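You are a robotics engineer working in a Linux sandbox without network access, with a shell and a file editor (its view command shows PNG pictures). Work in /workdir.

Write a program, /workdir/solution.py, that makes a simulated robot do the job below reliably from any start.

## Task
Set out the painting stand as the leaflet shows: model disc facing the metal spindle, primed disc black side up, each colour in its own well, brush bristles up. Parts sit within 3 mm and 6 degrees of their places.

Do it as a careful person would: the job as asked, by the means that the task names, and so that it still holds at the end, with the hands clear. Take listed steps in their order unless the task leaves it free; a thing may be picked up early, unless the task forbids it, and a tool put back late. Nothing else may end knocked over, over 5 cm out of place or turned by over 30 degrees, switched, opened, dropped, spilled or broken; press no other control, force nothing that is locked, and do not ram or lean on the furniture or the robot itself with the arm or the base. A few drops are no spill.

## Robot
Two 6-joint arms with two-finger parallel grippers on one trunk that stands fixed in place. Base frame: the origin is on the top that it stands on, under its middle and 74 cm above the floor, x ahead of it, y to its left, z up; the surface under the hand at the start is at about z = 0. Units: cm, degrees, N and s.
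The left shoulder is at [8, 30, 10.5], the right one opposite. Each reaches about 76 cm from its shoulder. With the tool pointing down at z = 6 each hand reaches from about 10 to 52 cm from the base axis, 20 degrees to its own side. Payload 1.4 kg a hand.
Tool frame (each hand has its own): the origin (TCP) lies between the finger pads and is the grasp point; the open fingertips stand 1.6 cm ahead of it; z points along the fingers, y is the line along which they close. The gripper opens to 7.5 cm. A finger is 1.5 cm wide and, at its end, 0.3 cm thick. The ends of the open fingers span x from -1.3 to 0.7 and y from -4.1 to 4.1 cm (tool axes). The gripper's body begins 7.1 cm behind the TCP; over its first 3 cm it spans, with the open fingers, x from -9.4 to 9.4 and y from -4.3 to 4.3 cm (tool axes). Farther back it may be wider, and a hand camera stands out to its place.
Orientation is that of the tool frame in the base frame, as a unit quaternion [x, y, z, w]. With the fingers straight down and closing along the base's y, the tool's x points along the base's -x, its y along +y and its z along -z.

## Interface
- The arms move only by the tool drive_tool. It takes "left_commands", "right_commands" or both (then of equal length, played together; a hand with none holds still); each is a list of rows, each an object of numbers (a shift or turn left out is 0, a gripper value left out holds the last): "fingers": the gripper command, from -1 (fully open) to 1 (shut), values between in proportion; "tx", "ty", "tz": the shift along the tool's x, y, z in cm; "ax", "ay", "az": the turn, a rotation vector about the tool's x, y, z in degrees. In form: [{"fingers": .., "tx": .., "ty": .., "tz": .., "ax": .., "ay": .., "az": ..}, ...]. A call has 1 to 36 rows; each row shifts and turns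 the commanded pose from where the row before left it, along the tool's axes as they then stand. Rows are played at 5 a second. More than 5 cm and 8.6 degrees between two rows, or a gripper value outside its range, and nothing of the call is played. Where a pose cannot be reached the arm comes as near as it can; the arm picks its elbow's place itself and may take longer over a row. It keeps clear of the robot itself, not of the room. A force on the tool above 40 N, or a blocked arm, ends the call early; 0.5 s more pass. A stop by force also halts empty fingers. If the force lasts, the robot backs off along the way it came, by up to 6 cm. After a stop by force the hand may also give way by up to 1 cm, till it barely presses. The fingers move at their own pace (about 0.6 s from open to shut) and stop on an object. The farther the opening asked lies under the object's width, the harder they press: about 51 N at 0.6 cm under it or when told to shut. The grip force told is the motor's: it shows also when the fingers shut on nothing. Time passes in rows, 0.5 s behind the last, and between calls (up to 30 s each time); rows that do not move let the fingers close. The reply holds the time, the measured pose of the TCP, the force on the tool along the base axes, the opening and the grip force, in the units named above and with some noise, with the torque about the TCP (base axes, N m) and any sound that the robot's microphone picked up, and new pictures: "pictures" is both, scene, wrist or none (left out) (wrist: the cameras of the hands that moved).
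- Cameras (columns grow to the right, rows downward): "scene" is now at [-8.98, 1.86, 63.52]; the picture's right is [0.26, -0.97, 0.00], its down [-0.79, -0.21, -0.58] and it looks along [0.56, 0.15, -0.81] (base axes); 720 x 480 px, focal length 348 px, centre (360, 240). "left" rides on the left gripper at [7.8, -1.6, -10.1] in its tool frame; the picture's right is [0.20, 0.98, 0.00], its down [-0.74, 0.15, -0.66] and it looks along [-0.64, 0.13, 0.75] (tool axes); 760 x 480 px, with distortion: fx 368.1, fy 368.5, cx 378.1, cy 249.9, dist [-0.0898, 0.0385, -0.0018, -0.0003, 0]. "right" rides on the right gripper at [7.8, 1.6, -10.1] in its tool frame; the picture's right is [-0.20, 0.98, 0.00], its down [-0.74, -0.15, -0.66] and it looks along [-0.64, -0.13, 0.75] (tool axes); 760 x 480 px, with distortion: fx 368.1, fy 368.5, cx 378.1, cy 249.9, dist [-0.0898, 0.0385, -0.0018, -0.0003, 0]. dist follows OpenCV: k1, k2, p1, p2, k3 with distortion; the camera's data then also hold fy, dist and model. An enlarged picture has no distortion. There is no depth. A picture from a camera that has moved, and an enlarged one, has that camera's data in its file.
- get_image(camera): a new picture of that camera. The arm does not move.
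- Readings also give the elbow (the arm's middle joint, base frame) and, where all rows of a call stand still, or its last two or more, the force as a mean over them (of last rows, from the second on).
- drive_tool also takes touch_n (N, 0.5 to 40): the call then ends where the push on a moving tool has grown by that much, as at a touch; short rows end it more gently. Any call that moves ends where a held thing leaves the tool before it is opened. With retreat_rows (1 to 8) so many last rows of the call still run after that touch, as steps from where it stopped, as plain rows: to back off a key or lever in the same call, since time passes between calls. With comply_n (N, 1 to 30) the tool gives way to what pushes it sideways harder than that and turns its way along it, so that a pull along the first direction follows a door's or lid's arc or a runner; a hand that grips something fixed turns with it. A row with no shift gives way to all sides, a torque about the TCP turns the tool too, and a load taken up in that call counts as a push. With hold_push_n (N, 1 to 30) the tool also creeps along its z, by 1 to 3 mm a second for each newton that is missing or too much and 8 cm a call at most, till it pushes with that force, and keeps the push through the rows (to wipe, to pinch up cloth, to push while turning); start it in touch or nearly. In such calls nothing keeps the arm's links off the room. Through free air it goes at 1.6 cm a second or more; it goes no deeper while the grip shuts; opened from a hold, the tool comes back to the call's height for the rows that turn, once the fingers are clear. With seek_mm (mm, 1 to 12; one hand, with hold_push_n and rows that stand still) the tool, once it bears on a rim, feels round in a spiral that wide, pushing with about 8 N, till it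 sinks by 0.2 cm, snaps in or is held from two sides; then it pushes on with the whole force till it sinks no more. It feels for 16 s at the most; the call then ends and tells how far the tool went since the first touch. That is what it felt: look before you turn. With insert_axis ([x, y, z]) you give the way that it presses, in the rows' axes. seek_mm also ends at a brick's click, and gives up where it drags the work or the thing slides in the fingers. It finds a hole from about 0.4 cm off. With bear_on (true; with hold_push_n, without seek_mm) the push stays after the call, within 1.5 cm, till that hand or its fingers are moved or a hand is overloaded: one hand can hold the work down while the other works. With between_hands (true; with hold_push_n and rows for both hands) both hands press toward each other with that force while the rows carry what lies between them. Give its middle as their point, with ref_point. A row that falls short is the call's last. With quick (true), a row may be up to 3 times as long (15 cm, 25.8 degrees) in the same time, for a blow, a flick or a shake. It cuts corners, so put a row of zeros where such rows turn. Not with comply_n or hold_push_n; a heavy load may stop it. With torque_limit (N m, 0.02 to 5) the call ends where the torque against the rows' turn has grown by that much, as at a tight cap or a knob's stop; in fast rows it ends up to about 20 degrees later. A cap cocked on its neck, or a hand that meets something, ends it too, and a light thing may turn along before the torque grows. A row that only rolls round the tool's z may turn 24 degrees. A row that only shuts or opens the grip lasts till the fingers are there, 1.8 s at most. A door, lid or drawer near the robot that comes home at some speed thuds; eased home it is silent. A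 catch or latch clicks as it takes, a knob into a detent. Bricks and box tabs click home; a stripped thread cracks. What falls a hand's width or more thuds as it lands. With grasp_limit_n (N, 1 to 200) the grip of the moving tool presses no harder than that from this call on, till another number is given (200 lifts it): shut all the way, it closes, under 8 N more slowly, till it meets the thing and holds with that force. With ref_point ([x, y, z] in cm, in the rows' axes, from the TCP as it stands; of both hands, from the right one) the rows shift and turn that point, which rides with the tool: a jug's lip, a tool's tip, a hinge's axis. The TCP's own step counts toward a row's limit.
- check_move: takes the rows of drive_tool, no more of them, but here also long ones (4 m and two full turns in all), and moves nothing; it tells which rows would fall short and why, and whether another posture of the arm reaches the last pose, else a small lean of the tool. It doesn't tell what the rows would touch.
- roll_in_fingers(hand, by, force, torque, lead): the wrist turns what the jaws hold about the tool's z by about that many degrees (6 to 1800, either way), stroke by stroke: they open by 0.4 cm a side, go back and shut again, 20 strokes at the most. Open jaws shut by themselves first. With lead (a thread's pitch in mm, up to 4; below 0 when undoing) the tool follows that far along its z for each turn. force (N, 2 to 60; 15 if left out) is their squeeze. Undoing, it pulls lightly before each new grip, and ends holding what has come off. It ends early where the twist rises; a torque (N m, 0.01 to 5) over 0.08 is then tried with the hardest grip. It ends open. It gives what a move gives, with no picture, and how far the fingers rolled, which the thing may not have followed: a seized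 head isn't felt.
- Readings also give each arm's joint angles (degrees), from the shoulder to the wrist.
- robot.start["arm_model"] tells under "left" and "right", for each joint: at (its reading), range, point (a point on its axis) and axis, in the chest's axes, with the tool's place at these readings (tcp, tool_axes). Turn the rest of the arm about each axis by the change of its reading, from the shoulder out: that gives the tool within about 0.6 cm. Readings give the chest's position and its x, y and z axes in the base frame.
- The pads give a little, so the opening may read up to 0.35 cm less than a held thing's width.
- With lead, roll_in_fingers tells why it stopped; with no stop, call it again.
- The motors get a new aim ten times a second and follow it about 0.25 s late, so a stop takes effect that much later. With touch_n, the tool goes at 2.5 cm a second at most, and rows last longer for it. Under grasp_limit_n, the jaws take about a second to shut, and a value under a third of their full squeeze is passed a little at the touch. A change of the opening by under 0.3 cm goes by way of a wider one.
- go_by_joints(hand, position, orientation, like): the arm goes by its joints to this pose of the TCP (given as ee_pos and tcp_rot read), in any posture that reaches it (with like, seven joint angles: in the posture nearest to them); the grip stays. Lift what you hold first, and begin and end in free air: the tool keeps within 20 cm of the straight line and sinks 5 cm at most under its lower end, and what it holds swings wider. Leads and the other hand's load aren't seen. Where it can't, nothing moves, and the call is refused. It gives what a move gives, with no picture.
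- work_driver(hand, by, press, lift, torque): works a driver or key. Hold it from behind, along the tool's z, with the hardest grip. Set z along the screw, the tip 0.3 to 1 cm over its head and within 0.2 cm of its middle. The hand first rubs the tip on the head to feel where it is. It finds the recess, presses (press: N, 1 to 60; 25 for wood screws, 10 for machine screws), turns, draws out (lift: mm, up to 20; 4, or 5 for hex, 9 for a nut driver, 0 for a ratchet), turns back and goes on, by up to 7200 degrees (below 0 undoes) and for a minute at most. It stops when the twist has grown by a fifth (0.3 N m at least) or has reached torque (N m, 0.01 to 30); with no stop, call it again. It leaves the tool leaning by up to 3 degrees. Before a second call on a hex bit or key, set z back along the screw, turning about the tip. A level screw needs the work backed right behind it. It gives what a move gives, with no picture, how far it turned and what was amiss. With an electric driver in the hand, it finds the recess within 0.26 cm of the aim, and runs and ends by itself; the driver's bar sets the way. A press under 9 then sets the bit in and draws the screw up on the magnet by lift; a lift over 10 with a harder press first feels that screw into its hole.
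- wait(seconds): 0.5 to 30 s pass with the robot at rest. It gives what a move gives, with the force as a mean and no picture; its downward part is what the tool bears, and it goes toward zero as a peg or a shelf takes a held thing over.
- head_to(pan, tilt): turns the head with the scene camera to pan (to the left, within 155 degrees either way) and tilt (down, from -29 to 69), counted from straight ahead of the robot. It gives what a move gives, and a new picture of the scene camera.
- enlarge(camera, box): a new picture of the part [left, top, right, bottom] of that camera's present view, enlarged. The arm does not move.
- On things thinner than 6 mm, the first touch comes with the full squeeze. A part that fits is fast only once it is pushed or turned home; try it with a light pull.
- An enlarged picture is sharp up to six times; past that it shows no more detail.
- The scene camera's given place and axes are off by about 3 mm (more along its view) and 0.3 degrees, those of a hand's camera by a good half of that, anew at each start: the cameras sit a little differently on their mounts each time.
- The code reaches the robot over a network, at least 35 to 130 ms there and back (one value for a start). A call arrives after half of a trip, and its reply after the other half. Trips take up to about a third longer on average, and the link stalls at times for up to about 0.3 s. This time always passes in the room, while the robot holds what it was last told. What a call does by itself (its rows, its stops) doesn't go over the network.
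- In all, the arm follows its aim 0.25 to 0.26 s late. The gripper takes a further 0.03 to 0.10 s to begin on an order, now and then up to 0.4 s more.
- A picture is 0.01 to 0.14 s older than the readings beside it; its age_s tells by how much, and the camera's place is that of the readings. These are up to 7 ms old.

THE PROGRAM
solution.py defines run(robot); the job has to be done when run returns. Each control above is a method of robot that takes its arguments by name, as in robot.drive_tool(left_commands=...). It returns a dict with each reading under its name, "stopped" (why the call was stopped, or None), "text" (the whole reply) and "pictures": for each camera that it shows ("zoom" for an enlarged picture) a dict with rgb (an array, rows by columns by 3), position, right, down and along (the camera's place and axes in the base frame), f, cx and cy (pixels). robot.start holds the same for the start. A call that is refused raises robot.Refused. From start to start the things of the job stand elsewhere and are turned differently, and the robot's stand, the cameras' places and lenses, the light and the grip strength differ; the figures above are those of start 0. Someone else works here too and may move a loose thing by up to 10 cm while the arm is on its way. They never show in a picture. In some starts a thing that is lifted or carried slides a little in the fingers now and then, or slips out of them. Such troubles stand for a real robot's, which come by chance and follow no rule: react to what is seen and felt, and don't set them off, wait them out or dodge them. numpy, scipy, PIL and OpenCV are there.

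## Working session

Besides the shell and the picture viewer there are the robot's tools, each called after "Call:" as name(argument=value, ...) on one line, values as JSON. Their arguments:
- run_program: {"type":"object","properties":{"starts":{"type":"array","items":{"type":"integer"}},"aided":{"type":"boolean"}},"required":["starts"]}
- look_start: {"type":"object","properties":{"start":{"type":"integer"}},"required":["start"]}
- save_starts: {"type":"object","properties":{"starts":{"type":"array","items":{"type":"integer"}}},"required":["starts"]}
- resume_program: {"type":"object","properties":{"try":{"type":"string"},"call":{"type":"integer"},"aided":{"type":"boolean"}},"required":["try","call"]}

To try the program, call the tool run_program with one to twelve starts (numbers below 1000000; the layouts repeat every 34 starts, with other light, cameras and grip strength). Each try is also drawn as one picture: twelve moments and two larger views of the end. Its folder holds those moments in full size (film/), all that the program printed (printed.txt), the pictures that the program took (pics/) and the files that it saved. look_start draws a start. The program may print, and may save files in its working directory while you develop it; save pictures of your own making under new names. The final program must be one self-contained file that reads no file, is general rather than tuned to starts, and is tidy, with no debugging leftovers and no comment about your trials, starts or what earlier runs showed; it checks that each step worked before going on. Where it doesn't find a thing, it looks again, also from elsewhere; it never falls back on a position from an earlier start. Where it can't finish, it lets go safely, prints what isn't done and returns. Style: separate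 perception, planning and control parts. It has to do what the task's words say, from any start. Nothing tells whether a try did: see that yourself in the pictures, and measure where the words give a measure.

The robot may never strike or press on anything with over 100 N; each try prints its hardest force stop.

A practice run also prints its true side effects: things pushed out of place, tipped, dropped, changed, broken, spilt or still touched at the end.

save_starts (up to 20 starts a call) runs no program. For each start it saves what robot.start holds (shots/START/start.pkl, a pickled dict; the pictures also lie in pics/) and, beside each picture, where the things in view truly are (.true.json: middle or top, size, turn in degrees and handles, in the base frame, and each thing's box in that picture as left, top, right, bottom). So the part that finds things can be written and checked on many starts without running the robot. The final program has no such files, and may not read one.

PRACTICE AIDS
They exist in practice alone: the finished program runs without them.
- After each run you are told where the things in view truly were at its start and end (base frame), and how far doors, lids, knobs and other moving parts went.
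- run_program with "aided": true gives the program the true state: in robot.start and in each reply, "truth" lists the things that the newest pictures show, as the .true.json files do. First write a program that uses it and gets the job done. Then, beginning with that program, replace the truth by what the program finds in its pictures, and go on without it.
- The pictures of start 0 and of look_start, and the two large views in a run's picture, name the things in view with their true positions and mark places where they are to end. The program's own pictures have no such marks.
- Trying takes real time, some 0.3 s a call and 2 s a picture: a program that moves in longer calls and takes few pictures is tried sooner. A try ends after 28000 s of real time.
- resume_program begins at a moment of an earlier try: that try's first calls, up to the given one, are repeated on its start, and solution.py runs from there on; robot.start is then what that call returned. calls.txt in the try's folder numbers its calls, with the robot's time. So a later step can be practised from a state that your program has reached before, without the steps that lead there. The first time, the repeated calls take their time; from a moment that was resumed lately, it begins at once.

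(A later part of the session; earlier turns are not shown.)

```bash
cd /workdir && ls && cat src/h_job.py
```

```text
a10.py
a11.py
a12.py
a13.py
a14.py
a15.py
a16.py
a17.py
a18.py
a19.py
a20.py
a21.py
a22.py
a23.py
a24.py
a25.py
a26.py
a27.py
a28.py
a29.py
a30.py
a31.py
a32.py
a33.py
a34.py
a35.py
a36.py
a37.py
a9.py
build.py
cals.pkl
dev.py
drop.py
drops.pkl
e1.py
ed.py
ev.py
exp
exp_tail.py
ins.py
lib.py
locs.py
mont.py
pics
probe.py
probe2.py
runs
shots
sm.py
solution.py
solution_016.py
src
src_v1
src_v2
src_v3
src_v4
src_v5
src_v6
start0
t1.py
t2.py
t3.py
t4.py
t5.py
t6.py
t7.py
t8.py
tab.py
tail.py
v
# ======================================================================================
# The job
# ======================================================================================

RAISED = np.array([0, -10, 90, 70, 0, 0]) * DEG
# Other ways to look for a missing thing: the left arm's posture (the right one's mirrors it) and the head's pan.
OTHER_LOOKS = [((-35, 0, 75, 40, 0, 0), 0), ((0, 0, 75, 60, 0, 0), -25), ((0, -35, 105, 20, 0, 0), 25)]
MIRROR = {'left': np.ones(6), 'right': np.array([-1, 1, 1, 1, -1, -1])}
FIXED = spread(0.005, 0.01)
# How far a part may have slid between the pads: not at all, a little or far, each with its credit.
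SLIDES = [(spread((cm, 0.03, cm), (0.5, degrees, 0.5)), credit)
          for cm, degrees, credit in ((0.1, 0.6, 1.0), (0.4, 5, 0.88), (1.4, 17, 0.8))]
CALIBRATION_VIEWS, STEPS_PER_PART, ROUNDS, STRAIGHTENINGS = 7, 24, 3, 6
# Where a part is aimed in turn, from the middle of its place: an evenly filled spiral.
AIMS = [turn(Z, 2.4 * k) @ shift(0.075 * np.sqrt(k + (k > 0))) @ turn(Z, -2.4 * k) for k in range(18)]
LEANERS = ('brush', MODEL_DISC)


class Job:
    def __init__(self, robot):
        self.robot, self.world = robot, World()
        self.arms = {hand: Arm(robot, hand) for hand in SIDES}
        self.surveyor = Surveyor(robot, self.world, self.arms.values())
        self.avoid = []

    # ---- Moving about

    def space(self, arm):
        other = self.arms[OTHER_HAND[arm.hand]]
        load = SHAPES[arm.part].balls.at(inv(arm.hold)) if arm.part else None
        return Space(arm, self.world.room, self.world.obstacles() + other.load(), other.body(), arm.width, load)

    def router(self, name, handling):
        return Router(self.world, self.arms, name, handling, self.avoid)

    def travel(self, arm, joints, margin=TRAVEL_MARGIN):
        if np.abs(joints - arm.joints).max() > 1.5 * DEG:
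            paths = (self.space(arm).path(arm.joints, joints, room) for room in (margin, 0.3))
            path = next((path for path in paths if path is not None), None)
            if path is None:
                arm.balked.append(joints)
                raise Setback(f'the {arm.hand} arm has no free path')
            arm.follow(path[1:])

    def park(self):
        for arm in sorted(self.arms.values(), key=lambda arm: arm.part is not None):
            self.travel(arm, PARKED)

    # ---- Looking

    def look_around(self, wanted):
        """Surveys the table; while a wanted thing is missing, also from elsewhere. Tells whether all are found."""
        self.park()
        missing = self.surveyor.survey()
        for posture, aside in OTHER_LOOKS:
            if set(missing) & set(wanted):
                missing = self.look_past_arms(missing, posture, aside)
        for spot in self.surveyor.blind_spots():
            sought = [name for name in PARTS if name in wanted and name not in self.world.poses]
            if sought and all(arm.calibration.sightings for arm in self.arms.values()):
                self.look_by_hand(sought, spot)
        self.park()
        return all(name in self.world.poses for name in wanted)

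    def look_past_arms(self, names, posture, aside):
        pan, tilt = self.robot.start['head pan, tilt']
        for arm in self.arms.values() if self.world.room else ():
            joints = np.array(posture) * DEG * MIRROR[arm.hand]
            if self.space(arm).slack(joints[None])[0] > 3:
                self.travel(arm, joints, 3)
        if aside:
            self.robot.head_to(pan=pan + aside, tilt=tilt)
        missing = self.surveyor.survey(names)
        if aside:
            self.robot.head_to(pan=pan, tilt=tilt)
            self.surveyor.take_overview()
        return missing

    def look_by_hand(self, names, spot):
        for arm in self.arms.values():
            posture = peephole(self.space(arm), spot)
            if posture is not None and not self.world.poses.keys() >= set(names):
                self.travel(arm, posture, 3)
                self.surveyor.search(self.hand_view(arm), names)
                self.travel(arm, PARKED, 2)

    def hand_view(self, arm):
        picture = self.robot.get_image(camera=arm.hand)['pictures'][arm.hand]
        arm.drift = SAME
        return View(picture, *arm.calibration.camera(arm.joints), [each.body() for each in self.arms.values()])

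    def take_bearings(self, arm, view):
        """Finds the hand's true pose from its view of the stand. Tells whether the stand shows where it should."""
        stand, solids = self.world.poses['stand'], self.world.solids(['stand']) + arm.load()
        sighting = locate(view, STAND, [stand], FIXED, solids)
        if sighting.quality < 0.65 or sighting.shown < 0.1:
            return False
        unbiased = view.from_pose(sighting.camera, spread(2, 5))
        alone = refine(unbiased, STAND, stand, FIXED, inv(sighting.camera) @ stand, solids)
        arm.calibration.learn(arm.joints, alone.camera, alone.camera_cov)
        arm.drift = sighting.camera @ inv(arm.calibration.camera(arm.joints)[0])
        return True

    def calibrate(self, arm):
        postures = lookouts(self.space(arm), self.world.poses['stand'], 3.5)[:80]
        while len(arm.calibration.sightings) < CALIBRATION_VIEWS:
            if not len(postures) or 'stand' not in self.world.poses:
                raise Setback(f'the {arm.hand} hand does not see the stand')
            best = most_telling(arm.calibration, postures)
            with suppress(Setback):
                self.travel(arm, postures[best], 3)
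                if not self.take_bearings(arm, self.hand_view(arm)):
                    self.look_around(['stand'])
            postures = np.delete(postures, best, 0)
        self.travel(arm, PARKED, 2)

    def stand_is_there(self):
        stand = self.world.poses['stand']
        solids = self.world.solids(['stand']) + [solid for arm in self.arms.values() for solid in arm.load()]
        sighting = locate(self.surveyor.close_up('stand', [stand]), STAND, [stand], FIXED, solids)
        return sighting.quality > 0.6 or sighting.shown < 0.1

    def measure_hold(self, arm, hand_view):
        """Finds how the part sits in the fingers, with the head's camera and the hand's."""
        name, shape, tool, solids = arm.part, SHAPES[arm.part], arm.tool, self.world.solids()
        hand_view = hand_view.from_pose(tool @ arm.calibration.mount, spread(0.07, 0.15))
        head_view = self.surveyor.close_up(name, [arm.part_pose])
        head_view = head_view.from_pose(head_view.pose, spread_at(spread(0.08, 0.2), inv(tool) @ head_view.pose))
        findings = []
        for (slide, credit), views in product(SLIDES, permutations((hand_view, head_view))):
            pose, cov, drift, score = arm.part_pose, spread_at(slide, inv(arm.hold)), arm.drift, 0
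            for view in views:
                sighting = locate(view, shape, [pose], cov, solids)
                if sighting.quality > 0.62 and sighting.shown > 0.15:
                    pose, cov = sighting.pose, sighting.cov + spread(0.02, 0.1)
                    unslid = view.visible_edges(shape, inv(view.pose) @ arm.part_pose, solids)[2]
                    score += (sighting.quality - 0.5) * min(sighting.shown, unslid) * credit
                    if view is head_view:
                        drift = view.pose @ inv(sighting.camera) @ drift
            findings.append((score, pose, drift))
        score, pose, drift = max(findings, key=lambda finding: finding[0])
        if not score and shape is DISC:
            self.lay_aside(arm)
            raise Setback(f'the {name} does not show in the fingers')
        arm.hold, arm.drift = inv(pose @ turn(Z, between(pose, arm.part_pose)[5])) @ tool, drift

    def in_place(self, name, cm=0.3, degrees=6):
        if name not in self.world.poses or 'stand' not in self.world.poses:
            return False
        offset = inv(self.world.goal(name)) @ self.world.poses[name]
        return norm(offset[:3, 3]) < cm and offset[Z, Z] > np.cos(degrees * DEG)

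    def seated(self, name):
        """Whether the part is in its seat, even if it leans there."""
        return self.in_place(name, 0.8, 8) if name in LEANERS else self.in_place(name)

    # ---- Handling

    def grip(self, name, handling, stop, cov):
        """Goes to the part, finds it anew from close by, and shuts the fingers on it."""
        arm, pose, solids = self.arms[stop.hand], stop.pose, self.world.solids([name])
        arm.handling, hold, backed = handling, stop.hold, shift(z=-handling.back_off)
        self.surveyor.doubt(name)
        arm.fingers_to(handling.opening)
        self.travel(arm, arm.calibration.joints_for(pose @ hold @ backed))
        self.avoid.append(pose @ hold)
        view = self.hand_view(arm)
        sighting = locate(view, SHAPES[name], [pose], cov + spread(0.12, 0.2), solids)
        if believable(sighting, name):
            pose, arm.drift = sighting.pose, sighting.camera @ inv(view.pose)
            if name in self.world.poses and not close(pose @ hold, stop.pose @ hold, 1.2, 10):
                self.world.put(name, pose)
                raise Setback(f'the {name} lies otherwise than it seemed')
        elif view.visible_edges(SHAPES[name], inv(view.pose) @ pose, solids)[2] > 0.4:
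            self.world.refuted.append(pose)
            raise Setback(f'the {name} is not where it was')
        try:
            arm.glide(pose @ hold @ backed @ shift(z=1))
            if handling.sink:
                arm.settle(pose @ hold @ shift(z=-0.4), 0.1)
                arm.glide(shift(z=-handling.sink) @ pose @ hold, 0.2)
            else:
                arm.settle(pose @ hold, 0.15)
            arm.fingers_to(0)
            if not -0.4 < arm.width - handling.width < 0.3:
                raise Setback(f'the fingers missed the {name}')
        except Setback:
            self.let_go(arm)
            raise
        self.avoid.pop()
        # The pads centre the part between them, so only the errors in their plane stay.
        arm.part, arm.hold = name, hold @ twist(between(pose @ hold, arm.tool) * (1, 0, 1, 0, 1, 0))
        self.world.poses.pop(name, None)

    @staticmethod
    def let_go(arm):
        arm.release()
        arm.glide(arm.tool @ shift(z=-arm.handling.back_off))

    def pick_up(self, name):
        stop, handling = plan_pick_up(self.world, self.arms, name, self.avoid)
        if stop.cost == np.inf:
            raise DeadEnd(f'no hand can bring the {name} to its place')
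        self.grip(name, handling, stop, 4 * self.surveyor.covs[name])
        self.lift(self.arms[stop.hand])

    def lift(self, arm):
        """Lifts the part clear of where it was, or else puts it back."""
        pose, tool = arm.part_pose, arm.tool
        aims = shift(z=np.linspace(arm.handling.lift, arm.handling.rise, 4)) @ tool
        postures = arm.joints_for(aims)
        free = np.isfinite(strain(postures)) & (self.space(arm).slack(postures) > 0)
        with suppress(Balk):
            arm.glide(aims[free.argmax() if free.any() else -1])
        if (arm.tool - tool)[Z, 3] < arm.handling.rise - 0.8:
            self.avoid.append(tool)
            self.touch_down(arm, pose)
            raise Setback(f'the {arm.hand} hand cannot rise from there')

    def hand_over(self, giver, stop):
        name, taker = giver.part, self.arms[OTHER_HAND[giver.hand]]
        self.travel(giver, giver.calibration.joints_for(stop.pose @ stop.hold))
        self.measure_hold(giver, self.hand_view(giver))
        if close(inv(giver.hold), inv(stop.hold), 0.5, 4):
            self.grip(name, HANDLING[name], Stop(0, taker.hand, giver.part_pose, stop.partner), spread(0.1, (1, 1, 0)))
            self.let_go(giver)

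    def put_down(self, arm, stop):
        at_goal = apart(stop.pose, self.world.goal(arm.part))[0] < 1
        self.travel(arm, arm.calibration.joints_for(shift(z=arm.handling.lift) @ stop.pose @ stop.hold))
        view = self.hand_view(arm)
        if not self.take_bearings(arm, view) and at_goal and not self.stand_is_there():
            self.world.miss(['stand'])
            raise Setback('the stand is not where it was')
        self.measure_hold(arm, view)
        if close(inv(arm.hold), inv(stop.hold), 0.5, 4):
            try:
                self.touch_down(arm, self.thread(arm, stop.pose) if at_goal else stop.pose)
            except Setback:
                if arm.part:
                    arm.glide(shift(z=arm.handling.lift) @ stop.pose @ arm.hold)
                raise

    @staticmethod
    def thread(arm, pose):
        """Starts the part into its place, dipping it ever farther round the aim until the soft joints
        tell that it no longer rests on a rim. Gives the pose to which it goes on from there."""
        mouth = shift(z=arm.handling.depth) @ pose @ arm.hold
        foot = inv(pose @ arm.hold) @ shift(z=-arm.handling.foot) @ pose
        arm.glide(shift(z=1) @ mouth)
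        for aim in AIMS:
            arm.settle(shift(z=0.4) @ aim @ mouth, 0.1 if aim is AIMS[0] else 0.3, 0.4, foot)
            arm.glide(shift(z=-1.2) @ aim @ mouth, 0.3)
            if (arm.tool @ foot - mouth @ foot)[Z, 3] < -0.72:
                return aim @ pose
        raise Setback(f'the {arm.part} does not go into its place')

    def touch_down(self, arm, pose):
        """Lowers the part the last bit, until it bears on its seat, and lets go."""
        arm.settle(shift(z=0.25) @ pose @ arm.hold, 0.1 if arm.part in LEANERS else 0.3, 0.4)
        for depth in (0.2, 0.45, 0.8):
            aim = shift(z=-depth) @ pose @ arm.hold
            arm.glide(aim, 0.2)
            if (arm.tool - aim)[Z, 3] > 0.13:
                break
        self.world.put(arm.part, arm.part_pose)
        self.let_go(arm)

    def straighten(self, name):
        """Sets a part upright that leans in its seat."""
        stop = cheapest(self.router(name, HANDLING[name]).takes(self.world.poses[name], False))
        if stop.cost == np.inf:
            raise DeadEnd(f'no hand gets at the {name}')
        self.grip(name, HANDLING[name], stop, 4 * self.surveyor.covs[name])
        self.touch_down(self.arms[stop.hand], self.world.goal(name))

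    def carry_on(self, arm):
        """Brings the held part to its next stop."""
        self.travel(self.arms[OTHER_HAND[arm.hand]], PARKED)
        stop = self.router(arm.part, arm.handling).next_stop(arm.hand, arm.hold)
        if stop.cost == np.inf:
            self.lay_aside(arm)
        elif stop.partner is None:
            self.put_down(arm, stop)
        else:
            self.hand_over(arm, stop)

    def lay_aside(self, arm):
        self.travel(arm, lowest_posture(self.space(arm), SHAPES[arm.part], arm.hold))
        self.touch_down(arm, shift(z=-0.4) @ arm.part_pose)

    # ---- The whole

    def prepare(self):
        for arm in self.arms.values():
            kept = arm.joints * (1, 0, 0, 0, 0, 1)
            arm.follow([RAISED + kept, PARKED + kept, PARKED])
        if not self.look_around(['stand', 'leaflet']):
            raise DeadEnd('the stand or its leaflet is nowhere to be seen')
        self.world.fence_in()
        self.look_around(SHAPES)
        self.world.fence_in()
        for arm in self.arms.values():
            self.calibrate(arm)

    def step_toward_place(self, name):
        """Takes the next step with a part. Tells whether it is seen in its seat."""
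        carrier = next((arm for arm in self.arms.values() if arm.part), None)
        if carrier and 'stand' in self.world.poses:
            self.carry_on(carrier)
        elif not self.look_around(['stand'] if carrier else ['stand', name]):
            raise DeadEnd(f'the stand or the {name} is nowhere to be seen')
        elif not carrier and not self.seated(name):
            self.pick_up(name)
        else:
            return not carrier
        return False

    def bring(self, name):
        self.world.refuted.clear()
        for _ in range(STEPS_PER_PART):
            try:
                if self.step_toward_place(name):
                    return
            except Setback as setback:
                print(f'Setback: {setback}')
                if isinstance(setback, DeadEnd):
                    break
                if isinstance(setback, (Balk, Slip)):
                    self.surveyor.survey()
        self.clear_hands()

    def tidy_up(self):
        """Checks every part afresh, and straightens those that lean."""
        for turns_left in reversed(range(STRAIGHTENINGS + 1)):
            with suppress(Setback):
                self.world.refuted.clear()
                self.surveyor.doubt(*LEANERS)
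                self.look_around(['stand'])
                leaning = [name for name in LEANERS if self.seated(name) and not self.in_place(name, 0.22)]
                if not leaning or not turns_left:
                    return
                self.straighten(leaning[0])

    def set_out(self):
        for _ in range(ROUNDS):
            for name in PARTS:
                if not self.seated(name):
                    self.bring(name)
            self.tidy_up()
            if all(self.seated(name) for name in PARTS):
                return

    def clear_hands(self):
        for arm in self.arms.values() if self.world.room else ():
            with suppress(Setback):
                if arm.part:
                    self.lay_aside(arm)
                self.travel(arm, PARKED)


def run(robot):
    job = Job(robot)
    try:
        job.prepare()
        job.set_out()
    except Setback as setback:
        print(f'Stopped: {setback}')
    job.clear_hands()
    undone = [name for name in PARTS if not job.in_place(name)]
    print('Not in place: ' + ', '.join(undone) if undone else 'The stand is set out.')
```

```bash
cd /workdir && ls runs/022_start204 && head -c 9000 runs/022_start204/log.txt
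```

```text
calls.txt
film
film.png
locs.pkl
log.txt
pics
printed.txt
solution.py
  0    0 prepare
  1    4  follow -> left 3 [0 -35 105 20 0 0] lag [-0.05 -0.06 0.03] 7.51
  2    8  follow -> right 3 [0 -35 105 20 0 0] lag [-0.03 0.01 -0.29] 7.51
  3    8    loc1 stand head q 0.96 sh 1.00 obj 0.81 90.1 cam 0.51 0.2
  3    8    loc2 stand head q 0.24 sh 1.00 obj 0.35 86.6 cam 0.00 0.0
  3    8    loc3 stand head q 0.42 sh 1.00 obj 4.83 84.9 cam 0.16 0.1
  4    8    loc4 stand head q 0.97 sh 1.00 obj 0.04 0.1 cam 0.58 0.2
  4    8   find -> stand [32. 15.75 -0.02] [-0. -0. 1.]
  4    8    loc5 board head q 0.95 sh 1.00 obj 0.40 92.3 cam 0.00 0.0
  4    8    loc6 board head q 0.36 sh 0.71 obj 6.20 91.0 cam 0.00 0.0
  4    8    loc7 board head q 0.27 sh 0.77 obj 6.18 160.8 cam 0.00 0.0
  5    8    loc8 board head q 0.91 sh 1.00 obj 0.09 0.1 cam 0.01 0.0
  5    8   find -> board [32.63 -15.28 -0.08] [0. -0. 1.]
  5    8    loc9 leaflet head q 0.84 sh 0.89 obj 7.50 30.9 cam 0.00 0.0
  5    8    loc10 leaflet head q 0.33 sh 0.74 obj 2.32 32.9 cam 0.00 0.0
  5    8    loc11 leaflet head q 0.50 sh 0.75 obj 4.09 29.6 cam 0.00 0.0
  5    8    loc12 leaflet head q 0.25 sh 0.68 obj 3.42 21.6 cam 0.00 0.0
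  5    8    loc13 leaflet head q 0.20 sh 0.95 obj 7.83 21.0 cam 0.00 0.0
  6    8    loc14 leaflet head q 0.65 sh 0.89 obj 0.05 0.1 cam 0.00 0.0
  6    8   find -> leaflet [49.53 28.32 0.01] [0. -0. 1.]
  6    8    loc15 holder head q 0.93 sh 1.00 obj 3.32 85.0 cam 0.00 0.0
  6    8    loc16 holder head q 0.63 sh 0.75 obj 6.57 90.0 cam 0.00 0.0
  6    8    loc17 holder head q 0.34 sh 0.78 obj 5.00 46.8 cam 0.00 0.0
  7    8    loc18 holder head q 0.97 sh 1.00 obj 0.08 180.0 cam 0.01 0.0
  7    8   find -> holder [31.16 41.62 -0.05] [-0. -0. 1.]
  8    8    loc19 disc head q 0.92 sh 0.73 obj 0.21 2.8 cam 0.00 0.0
  8    8   find -> model disc [34.8 41.85 7.07] [-0.99 -0.09 0.05]
  9    8    loc20 disc head q 0.92 sh 0.73 obj 0.21 2.8 cam 0.00 0.0
 10    8    loc21 disc head q 0.98 sh 0.73 obj 0.23 3.0 cam 0.00 0.0
 10    8   find -> primed disc [27.85 41.23 7.07] [-0.99 -0.09 0.05]
 11    8    loc22 white head q 0.95 sh 1.00 obj 1.09 144.0 cam 0.00 0.0
 11    8    loc23 white head q 0.95 sh 1.00 obj 0.05 0.0 cam 0.00 0.0
 11    8    loc24 white head q 0.64 sh 1.00 obj 0.09 1.4 cam 0.00 0.0
 11    8    loc25 white head q 0.92 sh 1.00 obj 0.10 0.0 cam 0.00 0.0
 11    8   find -> white [11.39 -5.01 2.39] [-0. -0. 1.]
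 12    8    loc26 jar head q 0.95 sh 1.00 obj 0.75 180.0 cam 0.00 0.0
 12    8    loc27 jar head q 0.95 sh 1.00 obj 0.05 0.1 cam 0.00 0.0
 12    8    loc28 jar head q 0.68 sh 1.00 obj 0.24 4.3 cam 0.00 0.0
 12    8    loc29 jar head q 0.94 sh 1.00 obj 0.06 0.0 cam 0.00 0.0
 12    8   find -> blue [12.72 -12.87 2.34] [-0. 0. 1.]
 13    8    loc30 jar head q 0.95 sh 1.00 obj 0.63 0.6 cam 0.00 0.0
 13    8    loc31 jar head q 0.95 sh 1.00 obj 0.03 0.0 cam 0.00 0.0
 13    8    loc32 jar head q 0.64 sh 1.00 obj 0.32 1.7 cam 0.00 0.0
 13    8    loc33 jar head q 0.92 sh 1.00 obj 0.05 0.0 cam 0.00 0.0
 13    8   find -> green [13.89 19.3 2.33] [-0. -0. 1.]
 14    8    loc34 jar head q 0.92 sh 0.99 obj 1.02 18.2 cam 0.00 0.0
 14    8    loc35 jar head q 0.92 sh 1.00 obj 0.06 0.0 cam 0.00 0.0
 14    8    loc36 jar head q 0.67 sh 1.00 obj 0.21 3.9 cam 0.00 0.0
 14    8    loc37 jar head q 0.44 sh 0.97 obj 0.24 0.0 cam 0.00 0.0
 14    8   find -> violet [25.56 -27.14 2.64] [-0.02 -0.31 0.95]
 15    8    loc38 jar head q 0.88 sh 1.00 obj 1.01 144.1 cam 0.00 0.0
 15    8    loc39 jar head q 0.88 sh 1.00 obj 0.07 0.0 cam 0.00 0.0
 15    8    loc40 jar head q 0.63 sh 1.00 obj 0.24 3.6 cam 0.00 0.0
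 15    8    loc41 jar head q 0.88 sh 1.00 obj 0.04 0.0 cam 0.00 0.0
 15    8   find -> red [41.34 -21.48 3.21] [-0. 0. 1.]
 16    8    loc42 jar head q 0.90 sh 0.99 obj 1.55 17.2 cam 0.00 0.0
 16    8    loc43 jar head q 0.91 sh 1.00 obj 0.11 0.0 cam 0.00 0.0
 16    8    loc44 jar head q 0.69 sh 1.00 obj 0.18 3.9 cam 0.00 0.0
 16    8    loc45 jar head q 0.40 sh 1.00 obj 0.31 0.0 cam 0.00 0.0
 16    8   find -> yellow [37.85 -27.75 2.63] [-0.03 -0.29 0.96]
 17    8    loc46 brush head q 0.97 sh 0.83 obj 0.02 0.2 cam 0.00 0.0
 17    8   find -> brush [40.57 -12. 9.75] [0. -0. 1.]
 17    8  survey -> missing []
 18    8    loc47 leaflet head q 0.84 sh 0.89 obj 7.50 30.9 cam 0.00 0.0
 18    8    loc48 leaflet head q 0.51 sh 0.74 obj 4.26 30.6 cam 0.00 0.0
 18    8    loc49 leaflet head q 0.45 sh 0.64 obj 5.67 28.1 cam 0.00 0.0
 18    8    loc50 leaflet head q 0.84 sh 0.89 obj 5.71 30.9 cam 0.00 0.0
 18    8    loc51 leaflet head q 0.22 sh 0.79 obj 3.76 36.0 cam 0.00 0.0
 19    8    loc52 leaflet head q 0.65 sh 0.89 obj 0.05 0.1 cam 0.00 0.0
 19    8   find -> leaflet [49.52 28.31 0.01] [0. -0. 1.]
 20    8    loc53 white head q 0.91 sh 1.00 obj 0.25 0.2 cam 0.00 0.0
 20    8   find -> white [11.32 -4.98 2.63] [-0. -0. 1.]
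 20    8  survey -> missing []
 21   26     truth stand [29.2, 16.7, 4.9] -89.0 0
 21   26    follow -> left 1 [-84 -5 116 71 -27 16] lag [0.04 -0.09 0.] 7.51
 22   26   loc54 stand hand q 0.95 sh 0.69 obj 0.00 0.0 cam 1.85 2.1
 23   33    follow -> left 2 [33 -40 141 72 65 -32] lag [-0.03 -0.09 0.12] 7.51
 24   33   loc55 stand hand q 0.93 sh 0.90 obj 0.00 0.0 cam 1.31 2.0
 25   40    follow -> left 2 [8 -45 130 65 30 106] lag [-0.03 0.03 -0.03] 7.51
 26   40   loc56 stand hand q 0.90 sh 0.68 obj 0.00 0.0 cam 0.17 0.2
 27   47    follow -> left 1 [-49 9 87 83 -30 -73] lag [0.05 0.05 -0.01] 7.51
 28   47   loc57 stand hand q 0.93 sh 0.56 obj 0.00 0.0 cam 0.40 0.3
 29   51    follow -> left 1 [8 26 90 77 46 -74] lag [0.09 0.08 -0.08] 7.51
 30   51   loc58 stand hand q 0.90 sh 0.91 obj 0.00 0.0 cam 0.28 0.2
 32   62    follow -> left 2 [-97 -27 144 73 -73 85] lag [-0.01 0.03 -0.1] 7.51
 33   62   loc59 stand hand q 0.95 sh 0.65 obj 0.00 0.0 cam 0.06 0.4
 35   74    follow -> left 2 [-61 -43 136 59 -8 -109] lag [0.1 0.07 0.01] 7.51
 36   74   loc60 stand hand q 0.93 sh 0.79 obj 0.00 0.0 cam 0.15 0.4
 37   79    follow -> left 1 [0 -35 105 20 0 0] lag [-0.07 0. -0.19] 7.51
 37   79  calibrate -> left [-0.1 0.1 -0.4 -0.4 0.6 -0.3 0. 1.2 -0. 1.1 0.5 0.2 1.5 -0.2 -0.1 0.5 -0.6 -0. -0.7 0.4 -0.6 1.5 -0.5 -0.3]
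 38   84    follow -> right 1 [73 31 61 83 13 3] lag [0.01 -0.12 0.14] 7.51
 39   84   loc61 stand hand q 0.95 sh 0.81 obj 0.00 0.0 cam 2.81 1.5
 40   91    follow -> right 2 [13 -15 139 27 -67 111] lag [-0.06 0.09 -0.01] 7.51
 41   91   loc62 stand hand q 0.97 sh 0.94 obj 0.00 0.0 cam 1.24 1.1
 42   95    follow -> right 1 [85 -34 132 20 40 108] lag [0.14 0. 0.09] 7.51
 43   95   loc63 stand hand q 0.99 sh 0.75 obj 0.00 0.0 cam 0.10 0.3
 44  102    follow -> right 1 [89 -36 138 22 28 -70] lag [0.01 -0.09 0.07] 7.51
 45  102   loc64 stand hand q 0.99 sh 0.56 obj 0.00 0.0 cam 0.36 0.2
 46  110    follow -> right 2 [42 1 147 -39 -48 102] lag [-0.13 -0.04 -0.04] 7.51
 47  110   loc65 stand hand q 0.95 sh 0.72 obj 0.00 0.0 cam 0.05 0.1
 48  116    follow -> right 2 [20 50 49 61 -68 102] lag [-0.06 0.01 0.18] 7.51
 49  116   loc66 stand hand q 0.90 sh 0.82 obj 0.00 0.0 cam 0.20 0.2
 51  127    follow -> right 2 [88 22 71 57 57 -109] lag [0.11 -0.1 -0.12] 7.51
 52  127   loc67 stand hand q 0.97 sh 0.66 obj 0.00 0.0 cam 0.13 0.1
 53  134    follow -> right 1 [0 -35 105 20 0 0] lag [0.01 -0.11 -0.01] 7.51
 53  134  calibrate -> right [-0.6 0.1 0.3 0.2 -0.3 -0.4 0. 1.2 0.3 0.8 0.4 0.3 1.7 -0.6 -0.4 -0.3 -0.9 -0.2 1.6 -0.6 -0.4 0.3 0.5 -0.3]
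 54  134    loc68 stand head q 0.96 sh 1.00 obj 1.65 89.4 cam 0.00 0.0
 55  134    loc69 stand head q 0.96 sh 1.00 obj 0.02 0.1 cam 0.00 0.0
 55  134   find -> stand [29.14 16.67 -0.02] [0. -0. 1.]
 56  134    loc70 jar head q 0.94 sh 1.00 obj 0.17 0.5 cam 0.00 0.0
 56  134   find -> green [13.84 19.26 2.49] [-0.01 -0.01 1.]
 56  134  survey -> missing []
 56  134  pick_up model disc ======== real 183
 56  134   first_stop -> 2.6 left [34.8 41.85 7.07]
 56  134   grip left -57
 58  143     follow -> left 1 [1 4 100 81 -16 87] lag [-0.04 -0.02 0.01] 3.24
 59  143    loc71 disc hand q 0.51 sh 0.52 obj 0.58 0.6 cam 0.22 0.1
 59  143    SETBACK the model disc is not where it was
 60  148   follow -> left 1 [1 -35 105 20 1 0] lag [-0.07 0.23 -0.13] 3.24
 62  148    loc72 disc head q 1.00 sh 0.67 obj 0.06 0.1 cam 0.00 0.0
 62  148   find -> model disc [34.77 41.82 7.11] [-1. -0.09 0.05]
 62  148  survey -> missing []
 62  148  pick_up model disc ======== real 196
 62  148   first_stop -> 2.7 left [34.77 41.82 7.11]
 62  148   grip left -57
 64  155     follow -> left 1 [6 4 99 81 -17 91] lag [-0.01 -0.05 -0.09] 3.24
 65  155    loc73 disc hand q 0.29 sh 0.73 obj 0.37 1.0 cam 0.22 0.2
 65  155    SETBACK the model disc is not where it was
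 66  161   follow -> left 1 [0 -35 105 20 0 0] lag [-0.11 0.1 -0.12] 3.24
 68  161    loc74 disc head q 1.00 sh 0.67 obj 0.03 0.0 cam 0.00 0.0
 68  161   find -> model disc [34.75 41.8 7.13] [-1. -0.09 0.05]
 68  161  survey -> missing []
 68  161  pick_up model disc ======== real 210
 68  161   first_stop -> 2.9 left [34.75 41.8 7.13]
 68  161   grip left 57
 70  1
```

```bash
cd /workdir && cat src/b_robot.py | sed -n '/^class Calibration/,$p' && cat src/e_survey.py | sed -n '/^class Surveyor/,$p' && grep -n "class World" -A110 src/*.py | cut -d- -f3- | head -150
```

```text
class Calibration:
    """Where an arm truly is for its readings, learnt from where its camera finds itself.

    The unknowns are the joints' offsets, their sag under the arm's weight, the pose of the
    arm's base and the seat of the camera."""

    SIZES = np.r_[np.array([1.5, 0.8, 0.8, 3, 3, 3]) * DEG, np.array([0.01, 0.4, 0.4, 0.4, 0.3, 0.1]) * DEG,
                  1.5, 1.2, 0.7, np.array([0.5, 1, 0.5]) * DEG, np.full(3, 0.15), np.full(3, 0.2 * DEG)]
    PLAY = spread(0.07, 0.13)

    def __init__(self, hand, mount):
        self.hand, self.given_mount = hand, mount
        self.values, self.sightings = np.zeros(len(self.SIZES)), []
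        # However large the single errors are, with the hand over the table they nearly cancel at the fingertips.
        tips = self.links(np.array([[0, 15, 90, 70, 0, 0]]) * DEG, self.nudged())[3][:, :3, 3]
        slopes = (tips[1:] - tips[0]) / 1e-5
        self.prior_weight = np.diag(self.SIZES ** -2) + slopes @ slopes.T / 0.8 ** 2
        self.cov = np.linalg.inv(self.prior_weight)

    def nudged(self):
        return self.values + 1e-5 * np.eye(len(self.values) + 1)[:, 1:]

    def bend(self, joints, values):
        upper, fore, wrist, tool = links(self.hand, joints)
        fall = np.cross(tool[..., :3, 2], -UP)
        loads = [np.zeros(joints.shape[:-1]), -(upper[..., 2, 0] + fore[..., 2, 0]) / 2, -fore[..., 2, 0],
                 (fall * wrist[..., :3, 1]).sum(-1), (fall * wrist[..., :3, 0]).sum(-1), -tool[..., 2, 1]]
        return values[..., :6] + values[..., 6:12] * np.stack(loads, -1)

    def base_error(self, values):
        return arm_base(self.hand) @ twist(values[..., 12:18]) @ inv(arm_base(self.hand))

    def links(self, joints, values=None):
        values = self.values if values is None else values
        base = self.base_error(values)
        return [base @ frame for frame in links(self.hand, joints + self.bend(joints, values))]

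    def joints_for(self, tool):
        joints = joints_for(self.hand, inv(self.base_error(self.values)) @ tool)
        return joints - self.bend(joints, self.values)

    @property
    def mount(self):
        return self.given_mount @ twist(self.values[18:])

    def camera_slopes(self, joints):
        """The camera's poses for a stack of postures, and their slopes along the unknowns."""
        trials = self.nudged()
        poses = self.links(joints[:, None], trials)[3] @ self.given_mount @ twist(trials[:, 18:])
        return poses[:, 0], np.swapaxes(between(poses[:, :1], poses[:, 1:]), 1, 2) / 1e-5

    def camera(self, joints):
        """The camera's pose and its covariance."""
        (pose,), (slopes,) = self.camera_slopes(joints[None])
        return pose, slopes @ self.cov @ slopes.T + spread_at(self.PLAY, self.given_mount)

    def learn(self, joints, camera, cov):
        self.sightings.append((joints, camera, np.linalg.inv(cov + spread_at(self.PLAY, self.given_mount))))
        joints, cameras, weights = (np.array(column) for column in zip(*self.sightings))
        for step in range(4):
            poses, slopes = self.camera_slopes(joints)
            errors = between(poses, cameras)
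            misfit = np.einsum('ni,nij,nj->n', errors, weights, errors) * (step > 0)
            pull = np.swapaxes(slopes, 1, 2) @ weights / (1 + misfit / 20)[:, None, None]
            self.cov = np.linalg.inv((pull @ slopes).sum(0) + self.prior_weight)
            downhill = np.einsum('nij,nj->i', pull, errors) - self.prior_weight @ self.values
            self.values = self.values + self.cov @ downhill
class Surveyor:
    """Keeps the world up to date with the head's camera, whose view of the stand defines the world's axes."""

    def __init__(self, robot, world, arms):
        self.robot, self.world, self.arms = robot, world, arms
        self.correction, self.cov = SAME, spread((0.2, 0.2, 0.4), 0.25)
        self.overview, self.seen_in, self.covs = None, {}, {}

    def view(self, picture):
        cover = [arm.body() for arm in self.arms]
        return View(picture, camera_pose(picture) @ self.correction, self.cov, cover)

    def take_overview(self):
        self.overview = self.view(self.robot.get_image(camera='scene')['pictures']['scene'])
        return Finder(self.world, self.overview, self.close_up)

    def close_up(self, name, poses):
        """An enlarged view that shows a thing at any of these poses."""
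        view = self.overview
        points = SHAPES[name].edges((inv(poses[0]) @ view.pose)[:3, 3])[0]
        pixels = view.project(np.vstack([carry(pose, points) for pose in poses]))
        half = np.array([3, 2]) * int(np.clip(np.max((np.ptp(pixels, axis=0) + 24) / (6, 4)), 20, view.size[1] // 4))
        middle = np.clip((pixels.min(0) + pixels.max(0)) / 2, half, view.size - half).astype(int)
        reply = self.robot.enlarge(camera='scene', box=np.r_[middle - half, middle + half].tolist())
        return self.view(reply['pictures']['zoom'])

    def doubt(self, *names):
        """The next survey finds these things anew, even if they look unmoved."""
        for name in names:
            self.seen_in.pop(name, None)

    def survey(self, names=tuple(SHAPES)):
        """Finds what is new or has moved. Gives the names of the things that are nowhere to be seen."""
        finder = self.take_overview()
        held = [arm.part for arm in self.arms]
        stale = [name for name in names if name not in held and not self.looks_unmoved(name)]
        self.world.miss(stale)
        # A second round finds what the things found in the first one partly hide.
        for name in stale + stale[:-1]:
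            if name not in self.world.poses:
                self.find(name, finder)
        return [name for name in stale if name not in self.world.poses]

    def blind_spots(self):
        """The middles of the larger areas that the head cannot see: behind the discs and the shoulders."""
        tall = [pose[:3, 3] + 2 * UP for name, pose in self.world.poses.items() if SHAPES[name] is DISC]
        return self.overview.behind(np.array(tall + [arm_base(hand)[:3, 3] + 4 * UP for hand in SIDES]), 3.5)

    def search(self, view, names):
        """Looks for things in a picture from a hand."""
        finder = Finder(self.world, view, lambda *_: view)
        for name in names:
            if name not in self.world.poses:
                self.find(name, finder)

    def looks_unmoved(self, name):
        if name not in self.world.poses or name not in self.seen_in:
            return False
        pose, then, now = self.world.poses[name], self.seen_in[name], self.overview
        solids = self.world.solids([name]) + then.cover
        points, ways, shown = now.visible_edges(SHAPES[name], inv(now.pose) @ pose, solids)
        if shown < LEAST_SHOWN + 0.02:
            return True
        colours = []
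        for view in (then, now):
            pixels, slants = view.outline(inv(view.pose) @ pose, points, ways)
            colours.append(sample(view.colours, pixels + slants[:, ::-1] * [[[1.5, -1.5]], [[-1.5, 1.5]]]))
        return np.mean(norm(colours[0] - colours[1]) > 0.12) < 0.12

    def find(self, name, finder):
        sighting = finder.find(name)
        if sighting is None:
            return
        if name == 'stand' and self.correction is SAME:
            self.correction, self.cov = inv(self.overview.pose) @ sighting.camera, spread(0.02, 0.02)
            self.overview.pose, self.overview.cov = sighting.camera, self.cov
        self.world.put(name, sighting.pose)
        self.seen_in[name], self.covs[name] = finder.overview, sighting.cov
src/c_things.py:154:class World:
    """The poses of the things that are not in a hand: of those found, and the last ones of those missed.
    Refuted poses are those at which a hand has looked in vain."""

    def __init__(self):
        self.poses, self.missed, self.refuted, self.room = {}, {}, [], None

    def miss(self, names):
        self.missed.update({name: self.poses.pop(name) for name in names if name in self.poses})

    def put(self, name, pose):
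        """Notes a thing's pose. The parts that sit in the stand go with it."""
        before = self.missed.pop(name, pose)
        for poses, part in product((self.poses, self.missed), PARTS if name == 'stand' else ()):
            if part in poses and apart(poses[part], before @ PARTS[part][1])[0] < 1:
                poses[part] = pose @ inv(before) @ poses[part]
        self.poses[name] = pose

    def fence_in(self):
        """Walls may stand anywhere beyond the things of the job, so the arms keep to a box round those."""
        places = np.array([pose[:3, 3] for pose in self.poses.values()])
        behind_leaflet = carry(self.poses['leaflet'], np.array([(-21, 19.3, 0), (21, 19.3, 0)]))
        low = np.array([-35, min(-42, places[:, Y].min() - 26), 0])
        high = np.array([max(*behind_leaflet[:, X], *places[:, X] + 7), max(42, places[:, Y].max() + 26), 75])
        self.room = Solid(shift(*(low + high) / 2), (high - low) / 2)

    def solids(self, without=()):
        return ROBOT_FIXED + [solid.at(pose) for name, pose in self.poses.items() if name not in without
                              for solid in SHAPES[name].solids]

    def obstacles(self, without=()):
        """The solids, with those of the missed things, which may only be hidden."""
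        hidden = [solid.at(pose) for name, pose in self.missed.items() for solid in SHAPES[name].solids]
        return self.solids(without) + hidden

    def goal(self, name):
        return self.poses['stand'] @ PARTS[name][1]

    def floor_at(self, point, fits_wells=False):
        """The height of what a part would rest on there."""
        if fits_wells and 'stand' in self.poses and any(norm(self.goal(jar)[:2, 3] - point[:2]) < 1.2 for jar in WELLS):
            return WELL_FLOOR
        slabs = [SHAPES[name].solids[0].at(self.poses[name]) for name in FLOORS if name in self.poses]
        return max([2 * one.half[Z] for one in slabs if one.distance(np.r_[point[:2], 0.5]) < 0], default=0.0)
```

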